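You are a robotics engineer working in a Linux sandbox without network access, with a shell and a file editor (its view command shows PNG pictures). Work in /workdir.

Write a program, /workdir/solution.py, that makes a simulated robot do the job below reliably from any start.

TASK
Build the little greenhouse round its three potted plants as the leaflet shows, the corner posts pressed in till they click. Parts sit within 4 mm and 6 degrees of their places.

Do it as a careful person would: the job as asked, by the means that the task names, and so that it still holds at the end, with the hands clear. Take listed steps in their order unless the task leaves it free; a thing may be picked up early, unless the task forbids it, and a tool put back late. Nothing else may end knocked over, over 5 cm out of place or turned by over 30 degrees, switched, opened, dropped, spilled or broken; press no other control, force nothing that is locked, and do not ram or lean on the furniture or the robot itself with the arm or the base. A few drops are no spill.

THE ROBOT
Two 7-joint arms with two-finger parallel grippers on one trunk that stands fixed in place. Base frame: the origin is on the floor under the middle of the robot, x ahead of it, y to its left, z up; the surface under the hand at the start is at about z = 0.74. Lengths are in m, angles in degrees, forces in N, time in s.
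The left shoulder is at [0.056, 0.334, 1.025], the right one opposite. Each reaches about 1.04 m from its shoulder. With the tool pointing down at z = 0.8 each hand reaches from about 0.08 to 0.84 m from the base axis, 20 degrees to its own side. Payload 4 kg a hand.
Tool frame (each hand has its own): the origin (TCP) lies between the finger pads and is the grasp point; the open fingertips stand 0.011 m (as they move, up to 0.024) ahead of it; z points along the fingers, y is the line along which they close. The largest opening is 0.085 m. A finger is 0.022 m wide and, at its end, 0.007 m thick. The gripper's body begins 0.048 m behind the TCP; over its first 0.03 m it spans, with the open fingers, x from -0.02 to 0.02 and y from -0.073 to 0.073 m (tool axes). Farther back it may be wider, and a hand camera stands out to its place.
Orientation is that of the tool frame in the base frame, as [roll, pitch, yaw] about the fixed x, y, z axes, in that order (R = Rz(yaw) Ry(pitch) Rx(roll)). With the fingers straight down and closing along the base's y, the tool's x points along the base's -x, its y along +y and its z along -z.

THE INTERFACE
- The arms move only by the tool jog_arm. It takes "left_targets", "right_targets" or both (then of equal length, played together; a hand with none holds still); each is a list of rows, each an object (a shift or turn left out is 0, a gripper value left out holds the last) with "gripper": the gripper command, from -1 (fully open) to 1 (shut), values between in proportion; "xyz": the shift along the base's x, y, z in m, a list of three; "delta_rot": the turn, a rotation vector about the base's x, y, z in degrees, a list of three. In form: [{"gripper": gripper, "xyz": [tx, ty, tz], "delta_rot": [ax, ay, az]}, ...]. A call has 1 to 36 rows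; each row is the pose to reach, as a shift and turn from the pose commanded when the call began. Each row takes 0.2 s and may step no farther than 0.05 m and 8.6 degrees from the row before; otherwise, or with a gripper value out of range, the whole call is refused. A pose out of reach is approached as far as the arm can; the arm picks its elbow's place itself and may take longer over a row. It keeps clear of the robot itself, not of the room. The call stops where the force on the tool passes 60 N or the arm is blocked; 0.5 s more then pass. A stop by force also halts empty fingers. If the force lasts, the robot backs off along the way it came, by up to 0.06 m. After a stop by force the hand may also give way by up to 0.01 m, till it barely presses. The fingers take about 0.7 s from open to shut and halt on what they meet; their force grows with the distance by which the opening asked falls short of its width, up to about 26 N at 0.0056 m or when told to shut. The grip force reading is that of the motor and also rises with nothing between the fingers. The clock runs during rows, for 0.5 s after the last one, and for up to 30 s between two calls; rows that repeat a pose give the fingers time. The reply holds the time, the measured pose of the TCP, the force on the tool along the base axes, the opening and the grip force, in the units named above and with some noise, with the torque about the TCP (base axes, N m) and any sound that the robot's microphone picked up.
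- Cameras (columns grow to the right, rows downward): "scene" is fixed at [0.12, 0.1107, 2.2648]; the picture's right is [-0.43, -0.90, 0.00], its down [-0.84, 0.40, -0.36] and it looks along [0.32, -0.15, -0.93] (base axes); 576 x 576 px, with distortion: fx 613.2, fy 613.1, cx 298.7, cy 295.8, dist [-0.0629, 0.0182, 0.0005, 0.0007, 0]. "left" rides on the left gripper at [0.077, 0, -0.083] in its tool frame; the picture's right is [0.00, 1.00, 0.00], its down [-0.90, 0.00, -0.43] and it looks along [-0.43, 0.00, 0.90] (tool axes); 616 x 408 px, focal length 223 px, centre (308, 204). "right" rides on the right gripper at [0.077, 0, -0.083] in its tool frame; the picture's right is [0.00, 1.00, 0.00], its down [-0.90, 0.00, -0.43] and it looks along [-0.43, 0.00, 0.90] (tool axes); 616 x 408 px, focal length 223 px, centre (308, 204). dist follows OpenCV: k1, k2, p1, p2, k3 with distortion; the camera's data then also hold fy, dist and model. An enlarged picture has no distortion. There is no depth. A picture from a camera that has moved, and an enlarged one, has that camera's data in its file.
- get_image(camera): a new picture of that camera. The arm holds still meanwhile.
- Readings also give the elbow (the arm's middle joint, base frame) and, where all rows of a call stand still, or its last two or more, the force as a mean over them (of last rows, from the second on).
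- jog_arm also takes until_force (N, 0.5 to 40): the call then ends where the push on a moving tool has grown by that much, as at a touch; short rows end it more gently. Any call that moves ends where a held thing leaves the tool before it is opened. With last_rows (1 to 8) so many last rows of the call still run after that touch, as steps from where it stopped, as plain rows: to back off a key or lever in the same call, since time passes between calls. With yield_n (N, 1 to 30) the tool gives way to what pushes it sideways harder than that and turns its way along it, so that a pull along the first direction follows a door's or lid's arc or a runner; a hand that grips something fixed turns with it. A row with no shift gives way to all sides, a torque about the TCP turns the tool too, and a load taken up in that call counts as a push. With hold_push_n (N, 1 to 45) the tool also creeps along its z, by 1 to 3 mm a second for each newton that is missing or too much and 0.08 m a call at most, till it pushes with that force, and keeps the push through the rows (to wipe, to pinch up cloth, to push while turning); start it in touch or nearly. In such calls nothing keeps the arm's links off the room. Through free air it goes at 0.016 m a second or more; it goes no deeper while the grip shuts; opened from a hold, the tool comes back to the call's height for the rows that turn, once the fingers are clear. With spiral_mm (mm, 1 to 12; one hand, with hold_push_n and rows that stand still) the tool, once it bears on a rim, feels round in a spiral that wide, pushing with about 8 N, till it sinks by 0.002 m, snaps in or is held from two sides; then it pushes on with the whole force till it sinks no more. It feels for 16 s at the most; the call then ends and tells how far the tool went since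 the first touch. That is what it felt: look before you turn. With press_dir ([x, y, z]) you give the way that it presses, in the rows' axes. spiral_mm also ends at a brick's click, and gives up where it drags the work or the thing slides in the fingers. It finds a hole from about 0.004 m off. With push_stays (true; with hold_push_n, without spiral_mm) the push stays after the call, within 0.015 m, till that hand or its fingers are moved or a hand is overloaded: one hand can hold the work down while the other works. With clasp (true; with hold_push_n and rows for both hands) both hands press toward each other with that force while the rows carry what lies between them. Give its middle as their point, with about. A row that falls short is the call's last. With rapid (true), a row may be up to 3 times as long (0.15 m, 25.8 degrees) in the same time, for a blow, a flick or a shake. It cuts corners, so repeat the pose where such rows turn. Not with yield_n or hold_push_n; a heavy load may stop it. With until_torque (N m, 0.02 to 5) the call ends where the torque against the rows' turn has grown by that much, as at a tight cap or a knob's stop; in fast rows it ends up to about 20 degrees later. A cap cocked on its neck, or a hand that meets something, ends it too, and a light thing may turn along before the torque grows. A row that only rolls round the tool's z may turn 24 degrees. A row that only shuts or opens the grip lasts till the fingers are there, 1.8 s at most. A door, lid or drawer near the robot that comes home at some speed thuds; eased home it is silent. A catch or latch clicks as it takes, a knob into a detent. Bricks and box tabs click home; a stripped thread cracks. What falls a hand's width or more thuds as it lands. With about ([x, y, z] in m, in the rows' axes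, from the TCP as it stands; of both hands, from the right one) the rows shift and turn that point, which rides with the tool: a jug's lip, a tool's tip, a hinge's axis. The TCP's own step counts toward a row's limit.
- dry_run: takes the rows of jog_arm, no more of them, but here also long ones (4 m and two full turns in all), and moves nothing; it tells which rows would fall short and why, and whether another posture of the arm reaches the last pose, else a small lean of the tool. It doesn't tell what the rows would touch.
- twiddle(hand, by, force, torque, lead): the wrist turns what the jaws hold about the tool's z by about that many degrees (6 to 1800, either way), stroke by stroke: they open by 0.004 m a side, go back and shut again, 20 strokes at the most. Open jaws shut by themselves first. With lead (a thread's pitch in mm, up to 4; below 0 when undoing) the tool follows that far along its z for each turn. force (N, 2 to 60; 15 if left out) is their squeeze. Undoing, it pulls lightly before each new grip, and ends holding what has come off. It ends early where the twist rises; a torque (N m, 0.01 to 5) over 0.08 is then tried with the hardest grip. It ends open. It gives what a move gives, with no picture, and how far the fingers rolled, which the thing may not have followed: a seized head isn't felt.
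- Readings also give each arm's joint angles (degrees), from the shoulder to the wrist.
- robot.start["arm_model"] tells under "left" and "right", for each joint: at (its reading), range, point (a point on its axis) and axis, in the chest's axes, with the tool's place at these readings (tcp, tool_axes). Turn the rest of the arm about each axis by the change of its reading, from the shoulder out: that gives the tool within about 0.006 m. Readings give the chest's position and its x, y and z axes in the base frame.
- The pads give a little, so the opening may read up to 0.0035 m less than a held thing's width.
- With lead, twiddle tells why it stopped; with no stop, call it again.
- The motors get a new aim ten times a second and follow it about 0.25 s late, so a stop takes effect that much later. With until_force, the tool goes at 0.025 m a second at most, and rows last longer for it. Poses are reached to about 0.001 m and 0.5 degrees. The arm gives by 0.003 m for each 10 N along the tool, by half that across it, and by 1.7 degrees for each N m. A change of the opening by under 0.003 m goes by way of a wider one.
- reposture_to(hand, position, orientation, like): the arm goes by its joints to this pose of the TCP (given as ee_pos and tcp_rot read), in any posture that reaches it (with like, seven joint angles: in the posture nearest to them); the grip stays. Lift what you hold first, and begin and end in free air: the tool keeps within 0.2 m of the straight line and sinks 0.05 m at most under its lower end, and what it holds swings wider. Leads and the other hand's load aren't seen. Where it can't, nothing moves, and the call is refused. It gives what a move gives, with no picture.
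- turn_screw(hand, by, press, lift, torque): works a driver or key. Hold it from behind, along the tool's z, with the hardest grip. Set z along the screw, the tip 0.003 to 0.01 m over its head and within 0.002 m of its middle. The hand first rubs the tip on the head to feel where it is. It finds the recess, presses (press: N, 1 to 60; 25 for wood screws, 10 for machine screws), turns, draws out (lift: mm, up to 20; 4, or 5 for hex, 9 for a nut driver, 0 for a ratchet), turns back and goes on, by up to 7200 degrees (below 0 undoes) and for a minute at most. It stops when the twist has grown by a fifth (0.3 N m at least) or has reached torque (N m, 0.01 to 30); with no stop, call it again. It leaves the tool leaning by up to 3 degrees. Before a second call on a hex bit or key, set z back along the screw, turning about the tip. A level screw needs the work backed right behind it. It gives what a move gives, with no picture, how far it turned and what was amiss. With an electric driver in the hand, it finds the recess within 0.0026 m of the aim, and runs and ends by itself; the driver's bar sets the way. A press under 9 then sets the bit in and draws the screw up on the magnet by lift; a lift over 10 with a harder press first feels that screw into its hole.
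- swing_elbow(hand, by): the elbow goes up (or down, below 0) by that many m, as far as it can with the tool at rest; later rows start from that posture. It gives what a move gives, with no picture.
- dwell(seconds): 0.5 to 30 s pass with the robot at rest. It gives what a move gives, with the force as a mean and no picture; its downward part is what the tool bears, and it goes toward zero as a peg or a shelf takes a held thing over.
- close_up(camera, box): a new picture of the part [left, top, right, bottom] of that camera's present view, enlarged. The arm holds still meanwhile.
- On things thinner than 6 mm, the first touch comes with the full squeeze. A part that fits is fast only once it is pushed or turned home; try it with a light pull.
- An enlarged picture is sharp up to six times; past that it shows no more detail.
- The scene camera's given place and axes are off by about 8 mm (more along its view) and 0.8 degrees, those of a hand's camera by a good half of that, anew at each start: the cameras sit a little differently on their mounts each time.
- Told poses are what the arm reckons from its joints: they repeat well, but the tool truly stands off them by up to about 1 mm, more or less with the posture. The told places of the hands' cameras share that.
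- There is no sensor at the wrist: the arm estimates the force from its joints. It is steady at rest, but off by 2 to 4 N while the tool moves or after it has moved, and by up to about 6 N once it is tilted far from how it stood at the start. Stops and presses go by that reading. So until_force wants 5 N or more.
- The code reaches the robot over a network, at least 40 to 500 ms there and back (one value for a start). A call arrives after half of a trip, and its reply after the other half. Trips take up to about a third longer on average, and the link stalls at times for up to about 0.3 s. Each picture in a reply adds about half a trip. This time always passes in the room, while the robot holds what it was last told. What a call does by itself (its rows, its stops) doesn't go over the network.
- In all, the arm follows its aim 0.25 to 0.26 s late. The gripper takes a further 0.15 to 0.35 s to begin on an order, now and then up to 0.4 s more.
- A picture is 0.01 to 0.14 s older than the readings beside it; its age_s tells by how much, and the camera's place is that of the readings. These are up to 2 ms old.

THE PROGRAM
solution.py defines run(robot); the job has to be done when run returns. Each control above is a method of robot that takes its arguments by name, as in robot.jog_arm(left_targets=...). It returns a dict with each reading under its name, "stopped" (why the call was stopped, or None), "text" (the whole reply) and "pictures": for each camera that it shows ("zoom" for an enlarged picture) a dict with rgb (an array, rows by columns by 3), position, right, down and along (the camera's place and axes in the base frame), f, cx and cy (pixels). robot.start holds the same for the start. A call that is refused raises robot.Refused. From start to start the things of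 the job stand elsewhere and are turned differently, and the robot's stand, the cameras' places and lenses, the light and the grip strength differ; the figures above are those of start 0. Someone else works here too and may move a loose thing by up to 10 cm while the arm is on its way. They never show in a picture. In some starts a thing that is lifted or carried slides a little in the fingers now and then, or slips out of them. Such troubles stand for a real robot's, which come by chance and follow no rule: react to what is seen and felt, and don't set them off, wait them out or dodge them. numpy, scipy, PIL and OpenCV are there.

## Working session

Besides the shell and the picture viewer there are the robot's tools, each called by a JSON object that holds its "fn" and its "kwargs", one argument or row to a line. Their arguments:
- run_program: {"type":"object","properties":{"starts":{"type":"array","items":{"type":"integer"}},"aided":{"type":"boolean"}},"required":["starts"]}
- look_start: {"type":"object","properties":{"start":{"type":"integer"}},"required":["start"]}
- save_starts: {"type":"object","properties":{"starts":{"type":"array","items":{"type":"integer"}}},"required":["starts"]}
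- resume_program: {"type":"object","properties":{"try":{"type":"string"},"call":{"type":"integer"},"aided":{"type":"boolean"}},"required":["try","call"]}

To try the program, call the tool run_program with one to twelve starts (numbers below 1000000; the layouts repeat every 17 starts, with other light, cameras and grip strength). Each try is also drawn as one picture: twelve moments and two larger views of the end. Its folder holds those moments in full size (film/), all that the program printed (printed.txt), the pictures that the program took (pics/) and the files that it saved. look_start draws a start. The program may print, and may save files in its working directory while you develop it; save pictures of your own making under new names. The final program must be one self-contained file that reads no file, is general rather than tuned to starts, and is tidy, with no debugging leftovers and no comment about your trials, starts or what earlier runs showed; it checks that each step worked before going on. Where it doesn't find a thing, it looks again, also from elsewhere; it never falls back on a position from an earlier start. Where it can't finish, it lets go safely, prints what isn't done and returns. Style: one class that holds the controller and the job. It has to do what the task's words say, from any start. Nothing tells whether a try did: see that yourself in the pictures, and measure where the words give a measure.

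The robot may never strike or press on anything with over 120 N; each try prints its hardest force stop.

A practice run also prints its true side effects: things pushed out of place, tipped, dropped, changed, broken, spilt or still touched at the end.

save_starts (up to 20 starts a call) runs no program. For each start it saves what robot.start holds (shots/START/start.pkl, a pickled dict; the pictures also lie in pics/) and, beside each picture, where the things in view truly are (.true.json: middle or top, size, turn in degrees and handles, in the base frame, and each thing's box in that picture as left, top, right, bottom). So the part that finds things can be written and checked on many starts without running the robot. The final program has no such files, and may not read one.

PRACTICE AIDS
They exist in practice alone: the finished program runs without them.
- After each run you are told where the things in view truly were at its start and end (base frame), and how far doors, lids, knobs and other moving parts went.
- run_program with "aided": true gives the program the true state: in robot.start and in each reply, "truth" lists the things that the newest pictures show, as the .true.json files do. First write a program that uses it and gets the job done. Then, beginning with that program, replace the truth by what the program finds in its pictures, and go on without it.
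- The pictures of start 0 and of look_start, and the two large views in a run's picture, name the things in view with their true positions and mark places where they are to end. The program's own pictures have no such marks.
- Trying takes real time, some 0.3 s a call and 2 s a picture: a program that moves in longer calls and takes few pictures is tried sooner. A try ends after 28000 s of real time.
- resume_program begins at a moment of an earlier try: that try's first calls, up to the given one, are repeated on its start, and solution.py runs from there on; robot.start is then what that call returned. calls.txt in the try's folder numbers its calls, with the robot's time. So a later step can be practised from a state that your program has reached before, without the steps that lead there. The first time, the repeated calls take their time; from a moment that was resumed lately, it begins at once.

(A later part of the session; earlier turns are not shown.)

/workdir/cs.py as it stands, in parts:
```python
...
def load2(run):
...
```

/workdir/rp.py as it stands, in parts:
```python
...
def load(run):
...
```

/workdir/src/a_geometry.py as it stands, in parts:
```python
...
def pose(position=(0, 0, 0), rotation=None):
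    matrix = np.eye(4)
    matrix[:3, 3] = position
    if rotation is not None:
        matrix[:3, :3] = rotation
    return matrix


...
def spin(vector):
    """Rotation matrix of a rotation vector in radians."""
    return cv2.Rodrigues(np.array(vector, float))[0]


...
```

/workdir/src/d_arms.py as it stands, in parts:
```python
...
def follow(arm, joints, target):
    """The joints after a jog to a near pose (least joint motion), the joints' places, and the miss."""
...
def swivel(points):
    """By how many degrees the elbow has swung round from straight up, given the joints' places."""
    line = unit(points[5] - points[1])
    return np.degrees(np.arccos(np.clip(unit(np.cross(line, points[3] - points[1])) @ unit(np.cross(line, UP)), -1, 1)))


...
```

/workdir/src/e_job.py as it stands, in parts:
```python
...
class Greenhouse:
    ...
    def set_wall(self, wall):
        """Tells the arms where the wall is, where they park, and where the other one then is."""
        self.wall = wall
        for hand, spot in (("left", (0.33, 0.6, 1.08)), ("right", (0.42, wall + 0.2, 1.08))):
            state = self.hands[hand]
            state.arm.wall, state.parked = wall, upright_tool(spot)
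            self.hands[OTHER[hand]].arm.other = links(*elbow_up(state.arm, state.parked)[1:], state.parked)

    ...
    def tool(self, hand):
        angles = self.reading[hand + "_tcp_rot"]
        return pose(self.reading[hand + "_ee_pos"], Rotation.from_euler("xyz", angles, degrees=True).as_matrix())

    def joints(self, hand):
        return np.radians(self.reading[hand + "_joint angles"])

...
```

```bash
cd /workdir; grep -l "slipped\|thud" runs/01[0-5]_*/dev.txt runs/00*_*/dev.txt 2>/dev/null | while read f; do echo "== $f"; grep -n -B3 -A2 "slipped" $f | cut -c1-230 | head -24; done 2>/dev/null | head -120
```

```text
== runs/010_start13/dev.txt
== runs/010_start2/dev.txt
== runs/012_start36/dev.txt
128-  take #354 n1 q 0.89 step [-0.1  0.6 -0.3  0.6  0.1 -0.2] err [ 0.9 -0.8 -0.7] yaw 0.4 tilt 0.9/0 track [0. 0. 0. 0. 0. 0.]
129-  take #354 n2 q 0.91 step [-0.1  0.5  0.1  0.3  0.1 -0.1] err [ 0.6 -0.9 -0.6] yaw 0.4 tilt 0.8/0 track [0. 0. 0. 0. 0. 0.]
130-  #358 t=531.5 jog_arm ['stopped in row 7 (left hand): the held thing left the tool; the commanded pose is now the measured one']
131:#358 t=532 SETBACK it slipped out of the fingers
132-#390 t=565 survey frame[ 685 -386  748] roof pane[449 338 754] roof pane[ 510 -305  756] cap[349 127 751] long pane[578 291 748]
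133-#390 t=565 near wall pane: left cost 0.9 lean 12 yaw 88>-90 from [578.2 291.  747.7] 
== runs/013_start61/dev.txt
87-  take #243 n1 q 0.94 step [ 0.1 -1.  -0.1 -0.3  0.   0.1] err [-0.7  0.3 -1. ] yaw 0.4 tilt 1.3/1 track [0. 0. 0. 0. 0. 0.]
88-  take #243 n2 q 0.94 step [ 0.1  0.1  0.2 -0.  -0.1 -0. ] err [-0.6  0.3 -0.8] yaw 0.4 tilt 1.3/1 track [0. 0. 0. 0. 0. 0.]
89-  #247 t=446.5 jog_arm ['heard: thud', 'stopped in row 8 (left hand): the held thing left the tool; the commanded pose is now the measured one']
90:#247 t=446 SETBACK it slipped out of the fingers
91-#279 t=484 survey frame[ 752 -279  749] roof pane[ 499 -189  748] roof pane[514 379 755] long pane[680 380 748] long pane[629 380 748] short pane[579 309 749] short pane[440 217 747] cap[417 251 748]
92-#279 t=484 right wall pane: left cost 1.5 lean 12 yaw -76>0 from [439.6 217.2 747. ] 
--
96-    site q 0.94 [-0.4 -0.8  0.4 -0.  -0.   0.1]
97-    site q 0.89 [ 0.1  1.1  0.7  0.1 -0.1 -0.1]
98-  aim #294 n2 q 0.95 step [0. 0. 0. 0. 0. 0.] err [  46.3 -325.2  143.5] yaw -89.6 tilt 0.2/1 track [0. 0. 0. 0. 0. 0.] qs [8, 20, 34, 28, 22, 35, 34]
99:#296 t=530 SETBACK it slipped out of the fingers
100-#328 t=568 survey frame[ 752 -279  749] roof pane[ 499 -189  748] roof pane[514 380 756] long pane[628 381 748] long pane[679 381 748] short pane[579 310 748] cap[418 250 751]
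101-#328 t=568 right wall pane: left cost 3.0 lean 22 yaw 90>0 from [578.6 310.  747.9] 
== runs/014_start68/dev.txt
48-  take #154 n2 q 0.95 step [ 0.   0.1  0.2  0.  -0.1  0. ] err [0.2 0.1 0.8] yaw 0.3 tilt 1.2/1 track [0. 0. 0. 0. 0. 0.]
49-DROP at row 6
50-  #158 t=312.2 jog_arm ['heard: thud']
51:#159 t=314 SETBACK it slipped out of the fingers
52-PANES [('l', [0.672, 0.286, 0.795], -90.0, 1), ('l', [0.722, 0.286, 0.795], -90.0, 1), ('s', [0.577, 0.313, 0.774], -88.0, 88), ('s', [0.623, 0.216, 0.795], -90.0, 1)]
53-#191 t=357 left wall pane: left cost 0.5 lean 12 yaw -90>0 from [623.9 217.5 747.5] 
--
56-  take #198 n2 q 0.87 step [ 0.2  0.1  1.2 -0.  -0.1  0.1] err [-0.2  0.  -0.5] yaw 0.4 tilt 1.8/1 track [0. 0. 0. 0. 0. 0.]
57-DROP at row 10
58-  #202 t=380.0 jog_arm ['heard: thud, thud']
59:#203 t=382 SETBACK it slipped out of the fingers
60-PANES [('l', [0.672, 0.286, 0.795], -90.0, 1), ('l', [0.722, 0.286, 0.795], -90.0, 1), ('s', [0.577, 0.313, 0.774], -88.0, 88), ('s', [0.747, -0.025, 0.764], 126.0, 99)]
61-#235 t=423 far wall pane: left cost 8.0 lean 45 yaw -90>-90 from [672.3 287.3 748.8] 
--
63-  take #242 n1 q 0.95 step [ 0.1 -0.2  0.3  0.1 -0.1  0. ] err [ 0.2 -0.4  1.1] yaw 0.3 tilt 1.2/1 track [0. 0. 0. 0. 0. 0.]
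64-  take #242 n2 q 0.95 step [-0.3  0.1  0.2  0.   0.  -0. ] err [ 0.3 -0.1  1.3] yaw 0.3 tilt 1.2/1 track [0. 0. 0. 0. 0. 0.]
65-DROP at row 13
66:#247 t=450 SETBACK it slipped out of the fingers
67-PANES [('l', [0.731, -0.015, 0.815], -90.0, 0), ('l', [0.724, 0.286, 0.795], -90.0, 0), ('s', [0.577, 0.313, 0.774], -88.0, 88), ('s', [0.748, -0.025, 0.764], 126.0, 99)]
68-#279 t=497 near wall pane: left cost 0.9 lean 12 yaw -90>-90 from [723.3 287.4 748.8] 
--
71-  take #286 n2 q 0.95 step [ 0.1  0.   0.5 -0.  -0.4 -0. ] err [-0.1 -0.1  0.9] yaw 0.3 tilt 0.8/0 track [0. 0. 0. 0. 0. 0.]
72-DROP at row 6
73-  #290 t=519.6 jog_arm ['heard: thud']
== runs/014_start69/dev.txt
49-  take #152 n2 q 0.95 step [ 0.2  0.1  0.   0.1 -0.1  0.1] err [ 0.2  0.1 -1.9] yaw 0.0 tilt 1.4/1 track [0. 0. 0. 0. 0. 0.]
50-DROP at row 3
51-  #156 t=256.6 jog_arm ['heard: thud']
52:#157 t=258 SETBACK it slipped out of the fingers
53-PANES [('l', [0.629, 0.28, 0.795], -90.0, 1), ('l', [0.679, 0.28, 0.795], -90.0, 1), ('s', [0.652, 0.58, 0.741], 5.0, 90), ('s', [0.579, 0.21, 0.795], -90.0, 1)]
54-#189 t=291 left wall pane: left cost 0.5 lean 12 yaw -90>0 from [580.9 209.5 747.5] 
--
57-  take #196 n2 q 1.00 step [-0.1 -0.1  0.  -0.1  0.1 -0. ] err [ 0.3  0.6 -1.3] yaw 0.3 tilt 1.3/1 track [0. 0. 0. 0. 0. 0.]
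58-DROP at row 10
59-  #200 t=310.5 jog_arm ['heard: thud']
60:#201 t=312 SETBACK it slipped out of the fingers
61-  #214 t=328.2 reposture_to []
62-PANES [('l', [0.629, 0.28, 0.795], -90.0, 1), ('l', [0.679, 0.28, 0.795], -90.0, 1), ('s', [0.652, 0.58, 0.741], 5.0, 90), ('s', [0.65, 0.1, 0.811], -148.0, 90)]
--
66-  take #241 n2 q 0.95 step [ 0.1 -0.  -0.3  0.  -0.   0. ] err [ 0.6 -0.2 -1.3] yaw 0.0 tilt 1.3/1 track [0. 0. 0. 0. 0. 0.]
67-DROP at row 4
68-  #245 t=364.7 jog_arm ['heard: thud']
69:#246 t=367 SETBACK it slipped out of the fingers
70-PANES [('l', [0.666, 0.272, 0.793], -90.0, 19), ('l', [0.682, 0.28, 0.795], -90.0, 3), ('s', [0.652, 0.58, 0.741], 5.0, 90), ('s', [0.65, 0.1, 0.811], -148.0, 90)]
71-#278 t=403 near wall pane: left cost 0.9 lean 12 yaw 90>-90 from [680.5 279.5 747.5] 
== runs/014_start70/dev.txt
49-  take #154 n2 q 0.86 step [ 0.2  0.   0.3 -0.  -0.   0. ] err [-0.3 -0.3 -1.3] yaw 0.0 tilt 0.9/1 track [0. 0. 0. 0. 0. 0.]
50-DROP at row 4
51-  #158 t=258.5 jog_arm ['heard: thud']
52:#159 t=260 SETBACK it slipped out of the fingers
53-PANES [('l', [0.576, 0.294, 0.795], -93.0, 1), ('l', [0.626, 0.292, 0.795], -93.0, 1), ('s', [0.53, 0.367, 0.795], -93.0, 1), ('s', [0.525, 0.221, 0.795], -93.0, 2)]
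54-#191 t=292 left wall pane: left cost 0.5 lean 12 yaw 87>0 from [530.8 367.2 748.3] 
--
57-  take #198 n2 q 0.90 step [0.2 0.2 0.4 0.1 0.1 0.1] err [-0.3 -0.3 -0.8] yaw 0.2 tilt 0.6/1 track [0. 0. 0. 0. 0. 0.]
58-DROP at row 8
59-  #202 t=310.4 jog_arm ['heard: thud']
60:#203 t=312 SETBACK it slipped out of the fingers
61-PANES [('l', [0.579, 0.294, 0.795], -93.0, 3), ('l', [0.626, 0.292, 0.795], -93.0, 1), ('s', [0.526, 0.445, 0.76], 161.0, 113), ('s', [0.525, 0.221, 0.795], -93.0, 3)]
62-#235 t=343 far wall pane: left cost 0.9 lean 12 yaw 87>-90 from [577.5 294.5 748.4] 
--
65-  take #242 n2 q 0.60 step [-0.1  0.2 -0.1  0.1  0.   0. ] err [ 2.1 -3.5 -1.3] yaw 0.1 tilt 0.6/3 track [0. 0. 0. 0. 0. 0.]
66-DROP at row 2
67-  #246 t=360.3 jog_arm ['heard: thud']
68:#247 t=362 SETBACK it slipped out of the fingers
69-  #256 t=380.4 reposture_to []
70-PANES [('l', [0.554, 0.295, 0.807], -90.0, 39), ('l', [0.629, 0.292, 0.795], -93.0, 2), ('s', [0.527, 0.445, 0.76], 162.0, 113), ('s', [0.523, 0.221, 0.795], -93.0, 3)]
--
74-  take #288 n2 q 0.82 step [-0.   0.1  0.1 -0.1 -0.  -0.1] err [ 1.7 -0.1 -0.8] yaw 0.1 tilt 0.1/2 track [0. 0. 0. 0. 0. 0.]
75-DROP at row 5
76-  #293 t=422.1 jog_arm ['heard: thud']
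== runs/014_start71/dev.txt
49-  take #154 n1 q 0.63 step [ 0.2 -0.7 -0.2  0.1  0.2 -0.1] err [-0.6 -0.6 -2.3] yaw 0.3 tilt 1.4/1 track [0. 0. 0. 0. 0. 0.]
50-  take #154 n2 q 0.91 step [-0.1  0.   1.2 -0.2 -0.4 -0.1] err [-0.5 -0.1 -1.1] yaw 0.2 tilt 1.0/1 track [0. 0. 0. 0. 0. 0.]
51-DROP at row 5
52:#159 t=293 SETBACK it slipped out of the fingers
53-PANES [('l', [0.629, 0.38, 0.795], -90.0, 1), ('l', [0.679, 0.38, 0.795], -90.0, 1), ('s', [0.518, 0.514, 0.758], -160.0, 111), ('s', [0.579, 0.31, 0.795], -90.0, 1)]
54-#191 t=337 left wall pane: left cost 0.5 lean 12 yaw -90>0 from [578.2 311.1 747.9] 
--
57-  take #198 n2 q 0.87 step [-0.2 -0.1  0.4 -0.2  0.1 -0.1] err [-1.5  0.1 -0.8] yaw 0.4 tilt 0.9/1 track [0. 0. 0. 0. 0. 0.]
58-DROP at row 6
59-  #202 t=358.8 jog_arm ['heard: thud']
60:#203 t=361 SETBACK it slipped out of the fingers
61-PANES [('l', [0.632, 0.38, 0.795], -90.0, 3), ('l', [0.679, 0.38, 0.795], -90.0, 1), ('s', [0.518, 0.515, 0.757], -160.0, 110), ('s', [0.581, 0.424, 0.772], 88.0, 90)]
62-#235 t=400 far wall pane: left cost 0.9 lean 12 yaw -90>-90 from [678.9 381.7 745.6] 
--
64-  take #242 n1 q 0.95 step [ 0.9 -0.4  0.4  0.2  0.3 -0.3] err [-0.9 -2.7 -2.3] yaw 0.1 tilt 1.6/1 track [0. 0. 0. 0. 0. 0.]
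65-  take #242 n2 q 0.93 step [-0.7  0.1  0.8 -0.  -0.9  0.1] err [-0.9 -1.3 -1.5] yaw 0.2 tilt 1.2/1 track [0. 0. 0. 0. 0. 0.]
66-DROP at row 8
67:#247 t=425 SETBACK it slipped out of the fingers
68-PANES [('l', [0.628, 0.38, 0.795], -90.0, 3), ('l', [0.639, 0.21, 0.791], -116.0, 49), ('s', [0.518, 0.515, 0.757], -160.0, 110), ('s', [0.58, 0.424, 0.772], 90.0, 90)]
69-#279 t=471 near wall pane: left cost 0.9 lean 12 yaw -90>-90 from [628.5 381.2 746. ] 
--
72-  take #286 n2 q 0.82 step [ 0.2 -0.4  0.9 -0.3 -0.4  0.1] err [-2.4 -1.1 -1.7] yaw 0.3 tilt 1.0/3 track [0. 0. 0. 0. 0. 0.]
73-DROP at row 4
74-  #290 t=492.0 jog_arm ['heard: thud']
== runs/014_start73/dev.txt
```

```bash
cd /workdir; cat cs.py t33.py t37.py; sed -n 19,22p runs/016_start207/dev.txt | cut -c1-300; sed -n 84,104p runs/016_start201/dev.txt | cut -c1-250
```

```text
# replay of recorded measure cases
import os; os.environ['OMP_NUM_THREADS']=os.environ['OPENBLAS_NUM_THREADS']='1'
from rp import *
cv2.setNumThreads(1)
def load2(run):
    d=f'/workdir/runs/{run}'; start,log=pickle.load(open(d+'/log.pkl','rb'))[:2]
    g=Greenhouse(Record(start=start)); files=sorted(glob.glob(d+'/pics/*_zoom.png'),key=lambda f:int(f.split('/')[-1].split('_')[0])); V={}
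    for i,(n,k,r) in enumerate(log):
        if not isinstance(r,dict): continue
        if n=='close_up':
            f=files.pop(0); h=k['camera']; P=r['pictures']['zoom']; tool=g.tool(h)
            V[i+1]=Record(hand=h,tool=tool,gap=g.gap(h),focal=P['f'],centre=np.array([P['cx'],P['cy']]),call=i+1,file=f,lenience=0,truth=r.get('truth'))
        elif 'left_ee_pos' in r: g.reading=r
    return g,V,pickle.load(open(d+'/cases.pkl','rb')),log
def setup(g,V,c):
    for h,(m,gain) in c['mounts'].items(): g.hands[h].mount,g.hands[h].gain=m,gain
    g.parts=[Record(kind=k,pose=T,placed=p,plant=None) for k,T,p in c['others']]; g.base=g.parts[0]; g.table=g.base.pose[2,3]-.022
    part=Record(kind=c['kind'],pose=c['guess'],placed=False,plant=None); g.parts.append(part); views=[]
    for n in c['calls']:
        v=Record(**vars(V[n])); v.rgb=cv2.imread(v.file)[:,:,::-1].copy(); v.gripper=(bulk(gripper_solids(v.gap)[:7]),v.tool); views.append(g.develop(v))
    return part,views
def mid(g,kind): c=g.shapes[kind].corners; return (c.min(0)+c.max(0))/2
def truth(g,kind,T,view):
    L=view.truth or []
    if isinstance(L,dict): L=[t for x in L.values() for t in x]
    m=carry(T,mid(g,kind))
    return min([t for t in L if KIND.get(t['name'])==kind],key=lambda t:np.linalg.norm(m-t['centre']),default=None)
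def err(g,kind,T,view):
    t=truth(g,kind,T,view)
    return (carry(T,mid(g,kind))-t['centre'])*1000 if t else np.full(3,np.nan)
def crop(im,v,pts,k,w=300,h=400):
    px=project(v,pts); m=np.clip((px.min(0)+px.max(0))/2*k,(w/2,h/2),(616*k-w/2,408*k-h/2)).astype(int)
    return im[m[1]-h//2:m[1]+h//2,m[0]-w//2:m[0]+w//2]
# drop cases: show overviews of dropped things
from cs import *
def cases(pat):
    for d in sorted(glob.glob('runs/'+pat)):
        g,V,C,log=load2(d[5:])
        for c in C:
            if c['who']=='drop': yield d[5:],g,V,c,log
if __name__=='__main__':
    for run,g,V,c,log in cases('014*'):
        part,views=setup(g,V,c)
        T={tuple(t['centre']):t for v in views for t in v.truth if KIND.get(t['name'])==c['kind']}
        print(run,c['calls'][0],c['kind'],[(t['centre'],t['tilt']) for t in T.values() if t['tilt']>5])
    print(list(T.values())[0])
# offline: survey on drop cases
from t33 import *
def one(a):
    run,c0=a; g,V,C,log=load2(run); c=[c for c in C if c['who']=='drop' and c['calls'][0]==c0][0]
    part,views=setup(g,V,c); g.parts.pop(); kind=c['kind']
    if 'falls' in c: g.falls=c['falls']
    else:
        n=max(i for i in range(c0) if isinstance(log[i][2],dict) and log[i][0]=='jog_arm' and (log[i][1].get('left_targets',[{}])[-1].get('gripper')==.8 or 'left the tool' in log[i][2]['text']))
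        g.falls=[(kind,np.array(log[n][2]['left_ee_pos']))]
    g.overviews=lambda: views; g.name_plants=lambda v: 0; t0=time.time(); g.survey()
    T={tuple(t['centre']):t for v in views for t in v.truth if KIND.get(t['name'])==kind}; o=[]
    for p in g.parts:
        if p.kind==kind and not p.placed:
            m=carry(p.pose,mid(g,kind)); tt=min(T.values(),key=lambda t:np.linalg.norm(m-t['centre']))
            o.append(f"d{np.linalg.norm(m-tt['centre'])*1000:.0f} t{tilt(p.pose):.0f}/{tt['tilt']}")
    seat=[s for s in g.seats if s.kind==kind][-1]; g.set_wall(g.base.pose[1,3]-.625); t1=time.time()
    g.parts=[p for p in g.parts if p.kind!=kind or p.placed or tilt(p.pose)>6]
    try: p=g.plan(seat); o.append(f'plan {p.hand} {p.cost:.0f} lean {tilt(p.grasp@DOWN):.0f} t{tilt(p.start@p.grasp@DOWN):.0f} {p.final}')
    except Setback as e: o.append(str(e))
    return f"{run[9:]} {c0} {kind[:5]} {t1-t0:.0f}s {time.time()-t1:.0f}s {[t['tilt'] for t in T.values()]} "+' | '.join(o)
if __name__=='__main__':
    from multiprocessing import Pool
    A=[(a[0],a[3]['calls'][0]) for a in cases(sys.argv[1]) if (a[0][9:],a[3]['calls'][0]) not in {('68',252),('69',288),('70',164),('73',297),('81',328),('73',207)}]
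    for r in Pool(2).imap(one,A): print(r,flush=True)
  #151 t=276.0 jog_arm ['the right upper arm leant on something, up to 27 N', 'stops so far: 1', 'stopped in row 14 (right hand): the arm was blocked (upper arm on something outside); the commanded pose is now the measured one']
#151 t=276 SETBACK the right arm was stopped on its way
  #152 t=278.4 jog_arm ['stops so far: 1']
  #153 t=279.5 jog_arm ['stops so far: 1']
TILTED [('potted gol', [5.767, -13.041, -59.998], 87)] FOUND []
#460 t=768 far left post: left cost 0.2 lean 12 yaw -0>0 from [732.3 400.3 766.4] 
  take #463 n1 q 0.82 step [ 0.7 -0.3  0.7  0.1 -0.2  0.4] err [-0.2  0.   2.3] yaw 0.3 tilt 0.2/0 track [0. 0. 0. 0. 0. 0.]
  take #467 n1 q 0.69 step [ 0.   0.3 -0.3 -0.   0.2 -0. ] err [-0.   0.4  2. ] yaw 0.2 tilt 0.0/0 track [0. 0. 0. 0. 0. 0.]
  take #467 n2 q 0.75 step [-0.   0.  -0.3  0.1 -0.2  0. ] err [-0.2  0.3  1.7] yaw 0.3 tilt 0.2/0 track [0. 0. 0. 0. 0. 0.]
    site q 0.94 [ 0.   0.2 -0.3  0.  -0.   0.1]
  aim #473 n1 q 0.44 step [-0.7  0.1  0.8  0.1  0.6  0. ] err [ -9.6   0.2 -38.1] yaw -0.6 tilt 2.6/24 track [0. 0. 0. 0. 0. 0.] qs [8, 7, 6, 7, 8, 9, 8]
  #474 t=816.7 jog_arm ['stops so far: 1, the hardest at 60 N', 'stopped in row 2 (left hand): the force on the tool passed its limit at 60 N (the readings are from after the stop); the commanded pose is now the measured one']
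  #475 t=817.4 jog_arm ['stops so far: 1, the hardest at 60 N']
    site q 0.95 [-0.1 -1.  -0.3  0.   0.   0.5]
  aim #476 n1 q 0.51 step [  1.    0.  -19.3   0.   -1.    0. ] err [ 7.3  0.5 11.6] yaw -2.0 tilt 0.6/0 track [0. 0. 0. 0. 0. 0.] qs [8, 6, 9, 10, 10, 7, 9]
  #477 t=818.7 jog_arm ['heard: pop', 'stops so far: 1, the hardest at 60 N']
  #478 t=819.5 jog_arm ['stops so far: 1, the hardest at 60 N']
    site q 0.92 [-0.4 -1.1 -0.2 -0.   0.   0.4]
  aim #479 n1 q 0.72 step [ -9.3   0.3 -13.6   0.2   5.    0.1] err [ 2.9  0.5 -2.7] yaw -1.6 tilt 4.2/0 track [0. 0. 0. 0. 0. 0.] qs [12, 14, 14, 16, 11, 7, 11]
  #480 t=820.6 jog_arm ['stops so far: 1, the hardest at 60 N']
  #481 t=823.7 jog_arm ['heard: snap', 'stops so far: 1, the hardest at 60 N', "stopped in row 13 (left hand): the force on the tool changed by as much as was asked; the commanded pose now lies on the row's line, as far along as the tool got"]
    rest [ 2.4  0.9 -2. ] F [4.1, 1.2, -2.2] heard: snap 
  #482 t=826.0 jog_arm ['stops so far: 1, the hardest at 60 N']
  #483 t=827.8 jog_arm ['stops so far: 1, the hardest at 60 N']
RESULT far left post True 1
```

```bash
cd /workdir; cat t15.py; python3 t15.py 016_start207 140 156 | cut -c1-220; head -3 runs/016_start207/dev.txt; for s in 112 129; do grep -n "stopped in\|leant" runs/015_start$s/dev.txt | grep -v "changed by" | cut -c1-250; done
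```

```text
from cs import *
run=sys.argv[1]; start,log=pickle.load(open(f'runs/{run}/log.pkl','rb'))[:2]
for n in range(int(sys.argv[2]),int(sys.argv[3])+1):
    name,k,r=log[n-1]
    if name=="close_up": continue
    if isinstance(r,str): print(n,name,k,r); continue
    h='left' if 'left_targets' in k or k.get('hand')=='left' else 'right'
    T=k.get(h+'_targets',[])
    print(n,h,len(T),r['time_s'],np.round(r[h+'_ee_pos'],3),np.round(r[h+'_tcp_rot']),'gap',r[h+'_finger_gap'],'q',np.round(r[h+'_joint angles']),'elb',np.round(r[h+'_elbow'],2),(r['stopped'] or '')[:70])
141 right 1 259.6 [ 0.59 -0.11  1.06] [-180.  -15.    0.] gap 0.0852 q [ 22.  27.  -6.  71.  10.  69. -30.] elb [ 0.24 -0.26  1.4 ] 
143 right 7 262.3 [ 0.449 -0.332  1.056] [180. -20.   0.] gap 0.0852 q [  1.  -2.   1. 110.  -0.  52.   1.] elb [ 0.04 -0.34  1.44] 
144 right 1 263.3 [ 0.45  -0.332  1.055] [180. -20.   0.] gap 0.0852 q [  1.  -2.   1. 110.   0.  52.   0.] elb [ 0.05 -0.34  1.45] 
146 right 1 264.8 [ 0.449 -0.332  1.056] [180. -20.   0.] gap 0.0852 q [  1.  -2.   1. 110.   0.  52.   0.] elb [ 0.05 -0.34  1.45] 
148 right 13 269.3 [ 0.392 -0.122  0.973] [-180.  -50.  -15.] gap 0.0852 q [  36.   20.  -41.  129.   74.   68. -142.] elb [ 0.18 -0.25  1.42] 
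149 right 1 270.3 [ 0.392 -0.123  0.974] [-180.  -50.  -15.] gap 0.0852 q [  36.   20.  -41.  129.   74.   68. -142.] elb [ 0.18 -0.25  1.42] 
151 right 18 276.0 [ 0.438 -0.19   0.992] [177. -38.  25.] gap 0.0852 q [ -61.   23. -101.  133.   75.   32.  -70.] elb [ 0.13 -0.48  1.41] stopped in row 14 (right hand): the arm was blocked (upper arm on some
152 left 7 278.4 [0.413 0.153 1.056] [180. -28.  -0.] gap 0.0852 q [ 60.  -3.  19. 115.  26.  49. -55.] elb [0.05 0.35 1.44] 
153 left 1 279.5 [0.413 0.152 1.056] [180. -28.   0.] gap 0.0852 q [ 60.  -3.  19. 115.  26.  49. -55.] elb [0.05 0.35 1.44] 
155 left 1 281.0 [0.413 0.152 1.056] [180. -28.  -0.] gap 0.0852 q [ 60.  -3.  19. 115.  26.  49. -55.] elb [0.05 0.35 1.44] 
#4 t=8 survey wall -0.5349999999999998
  #47 t=78.8 reposture_to []
  #62 t=116.2 reposture_to []
```

```bash
cd /workdir; cat > t42.py <<'E'
from cs import *
g,V,C,log=load2('016_start207'); g.set_wall(-.535)
n=151; name,k,r=log[n-1]; g.reading=log[148][2]
goal=g.tool('right'); q=g.joints('right'); arm=g.hands['right'].arm
for i,t in enumerate(k['right_targets']):
    row=pose(goal[:3,3]+t['xyz'],spin(np.radians(t['delta_rot']))@goal[:3,:3])
    q,p,miss=follow(arm,q,row); print(i+1,np.degrees(q).round(),p[3].round(3),round(swivel(p)),round(miss*1000,1),row[:3,3].round(3))
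print(r['right_joint angles'],r['right_elbow'])
E
python3 t42.py
```

```text
1 [  35.   19.  -41.  128.   72.   68. -139.] [ 0.17  -0.261  1.425] 14 0.0 [ 0.392 -0.123  0.984]
2 [  35.   19.  -41.  128.   72.   68. -139.] [ 0.17  -0.261  1.425] 14 0.0 [ 0.392 -0.123  0.984]
3 [  31.   15.  -42.  130.   73.   63. -133.] [ 0.156 -0.281  1.431] 12 0.0 [ 0.397 -0.129  0.985]
4 [  26.   12.  -42.  131.   73.   56. -127.] [ 0.139 -0.299  1.437] 10 0.0 [ 0.401 -0.136  0.985]
5 [  21.    9.  -41.  132.   73.   50. -120.] [ 0.12  -0.314  1.441] 7 0.0 [ 0.406 -0.143  0.986]
6 [  16.    6.  -40.  133.   72.   43. -113.] [ 0.1   -0.325  1.444] 5 0.0 [ 0.41  -0.15   0.987]
7 [  12.    3.  -39.  134.   71.   35. -104.] [ 0.081 -0.333  1.445] 3 0.0 [ 0.415 -0.157  0.988]
8 [  8.   1. -36. 135.  68.  28. -94.] [ 0.064 -0.336  1.445] 1 0.0 [ 0.419 -0.163  0.988]
9 [  4.  -1. -33. 135.  63.  21. -82.] [ 0.051 -0.337  1.445] 1 0.0 [ 0.424 -0.17   0.989]
10 [  2.  -2. -29. 135.  52.  15. -63.] [ 0.043 -0.337  1.445] 2 0.0 [ 0.428 -0.177  0.99 ]
11 [  4.  -3. -22. 135.  30.  11. -35.] [ 0.039 -0.337  1.445] 2 0.0 [ 0.433 -0.184  0.99 ]
12 [ 13.  -3.  -8. 135.   0.  10.   2.] [ 0.04  -0.34   1.445] 1 0.0 [ 0.437 -0.19   0.991]
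13 [ 22.  -3.   7. 135. -26.  12.  35.] [ 0.043 -0.343  1.445] 0 0.0 [ 0.441 -0.197  0.992]
14 [ 26.  -2.  16. 134. -43.  16.  58.] [ 0.048 -0.342  1.445] 1 0.0 [ 0.446 -0.204  0.992]
15 [ 26.  -1.  22. 133. -52.  22.  74.] [ 0.056 -0.338  1.445] 1 0.0 [ 0.45  -0.211  0.993]
16 [ 24.   0.  25. 132. -57.  28.  85.] [ 0.066 -0.334  1.445] 0 0.0 [ 0.455 -0.218  0.994]
17 [ 21.   2.  27. 130. -59.  34.  94.] [ 0.08  -0.329  1.445] 1 0.0 [ 0.459 -0.224  0.994]
18 [ 18.   4.  30. 129. -61.  40. 102.] [ 0.095 -0.325  1.444] 3 0.0 [ 0.464 -0.231  0.995]
[-60.9, 23.1, -101.1, 133.3, 74.8, 32.4, -69.9] [0.1259, -0.4758, 1.4139]
```

```bash
cd /workdir; cat > t43.py <<'E'
from cs import *
def one(d):
    start,log=pickle.load(open(d+'/log.pkl','rb'))[:2]; g=Greenhouse(Record(start=start)); out=[]
    for n,(name,k,r) in enumerate(log):
        if not isinstance(r,dict) or 'left_ee_pos' not in r: continue
        if name=='jog_arm':
            h='left' if 'left_targets' in k else 'right'; T=k[h+'_targets']
            if len(T)>=4 and 'xyz' in T[0] and (not r['stopped'] or 'blocked' in r['stopped']):
                goal=g.tool(h); q=g.joints(h); arm=g.hands[h].arm; Q=[]
                for t in T:
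                    row=pose(goal[:3,3]+t['xyz'],spin(np.radians(t['delta_rot']))@goal[:3,:3]); q,p,miss=follow(arm,q,row); Q.append(q)
                Q=np.degrees(Q)
                out.append((d[5:],n+1,h,np.abs(Q[:,5]).min(),Q[:,3].max(),np.linalg.norm(p[3]-r[h+'_elbow'])*1000,bool(r['stopped']),np.abs(np.diff(Q,axis=0)).max()))
        g.reading=r
    return out
if __name__=='__main__':
    from multiprocessing import Pool
    R=[x for o in Pool(2).map(one,sorted(glob.glob('runs/01[56]_*'))) for x in o]; pickle.dump(R,open('v/t43.pkl','wb'))
    for lo,hi in ((0,5),(5,10),(10,13),(13,16),(16,20),(20,25),(25,35),(35,180)):
        e=np.array([r[5] for r in R if lo<=r[3]<hi]); print(lo,hi,len(e),np.percentile(e,[50,90,100]).round() if len(e) else '', sum(r[6] for r in R if lo<=r[3]<hi))
    for r in sorted(R,key=lambda r:-r[5])[:25]: print(r[0],r[1],r[2],'q6 %.0f q4 %.0f err %.0f'%r[3:6],r[6],'step %.0f'%r[7])
E
time python3 t43.py
```

```text
0 5 29 [2. 5. 6.] 0
5 10 46 [  3.  11. 157.] 1
10 13 25 [ 3.  8. 32.] 0
13 16 29 [ 3. 42. 50.] 0
16 20 32 [ 2. 40. 77.] 0
20 25 76 [  2.  63. 396.] 0
25 35 275 [  2.  18. 388.] 0
35 180 2233 [  2.   4. 122.] 0
015_start129 482 left q6 24 q4 132 err 396 False step 24
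015_start112 530 left q6 25 q4 132 err 388 False step 23
015_start129 523 left q6 24 q4 133 err 385 False step 24
015_start129 440 left q6 24 q4 133 err 322 False step 24
015_start112 447 left q6 25 q4 132 err 317 False step 23
015_start112 489 left q6 25 q4 132 err 317 False step 23
016_start201 285 left q6 31 q4 130 err 159 False step 15
016_start207 151 right q6 10 q4 135 err 157 True step 37
016_start201 241 left q6 27 q4 131 err 146 False step 19
016_start201 163 left q6 33 q4 129 err 139 False step 15
016_start201 205 left q6 31 q4 130 err 139 False step 14
016_start201 322 left q6 28 q4 131 err 134 False step 20
016_start201 598 left q6 112 q4 2 err 122 False step 8
016_start203 210 left q6 31 q4 122 err 116 False step 16
016_start203 161 left q6 28 q4 123 err 112 False step 17
016_start207 188 right q6 10 q4 135 err 109 False step 35
016_start207 937 left q6 22 q4 125 err 101 False step 20
016_start207 1017 left q6 25 q4 128 err 97 False step 15
016_start207 812 left q6 25 q4 122 err 96 False step 15
016_start205 276 left q6 30 q4 117 err 93 False step 15
016_start201 455 left q6 27 q4 125 err 89 False step 14
016_start205 112 left q6 28 q4 117 err 86 False step 14
016_start201 594 left q6 96 q4 19 err 85 False step 15
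016_start205 448 left q6 23 q4 117 err 80 False step 14
016_start207 973 left q6 16 q4 130 err 77 False step 25
real	0m17.939s
user	0m31.974s
sys	0m0.127s
```

```bash
cd /workdir; cat > t44.py <<'E'
import pickle,numpy as np
R=pickle.load(open('v/t43.pkl','rb'))
for lo,hi in ((0,110),(110,115),(115,120),(120,124),(124,128),(128,131),(131,150)):
  for pre in ('015','016'):
    S=[r for r in R if lo<=r[4]<hi and r[0][:3]==pre]; e=np.array([r[5] for r in S]); print(pre,lo,hi,len(e),np.percentile(e,[50,90,100]).round() if len(e) else '', [(r[0][9:],r[1],r[2][0],round(r[3]),round(r[5])) for r in S if r[5]>60 and pre=='015'])
E
python3 t44.py; python3 -c "
import pickle;s=pickle.load(open('runs/015_start129/log.pkl','rb'))[0];print(s['arm_model']['left']['range'])"
```

```text
015 0 110 1162 [1. 3. 8.] []
016 0 110 862 [  2.   4. 122.] []
015 110 115 94 [ 2.  4. 11.] []
016 110 115 182 [ 2. 10. 68.] []
015 115 120 100 [ 2.  4. 23.] []
016 115 120 113 [ 2. 25. 93.] []
015 120 124 31 [ 4. 10. 27.] []
016 120 124 54 [ 11.  49. 116.] []
015 124 128 42 [ 1.  3. 22.] []
016 124 128 37 [  5.  62. 101.] []
015 128 131 22 [ 4. 55. 62.] [('112', 416, 'l', 32, 60), ('129', 441, 'l', 80, 62)]
016 128 131 22 [ 24. 132. 159.] []
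015 131 150 16 [ 55. 387. 396.] [('112', 447, 'l', 25, 317), ('112', 489, 'l', 25, 317), ('112', 530, 'l', 25, 388), ('112', 571, 'l', 42, 77), ('129', 440, 'l', 24, 322), ('129', 482, 'l', 24, 396), ('129', 523, 'l', 24, 385), ('129', 564, 'l', 42, 76)]
016 131 150 8 [ 68. 149. 157.] []
[[-175.0, 175.0], [-126.0, 126.0], [-175.0, 175.0], [2.0, 145.0], [-175.0, 175.0], [-117.0, 117.0], [-175.0, 175.0]]
```

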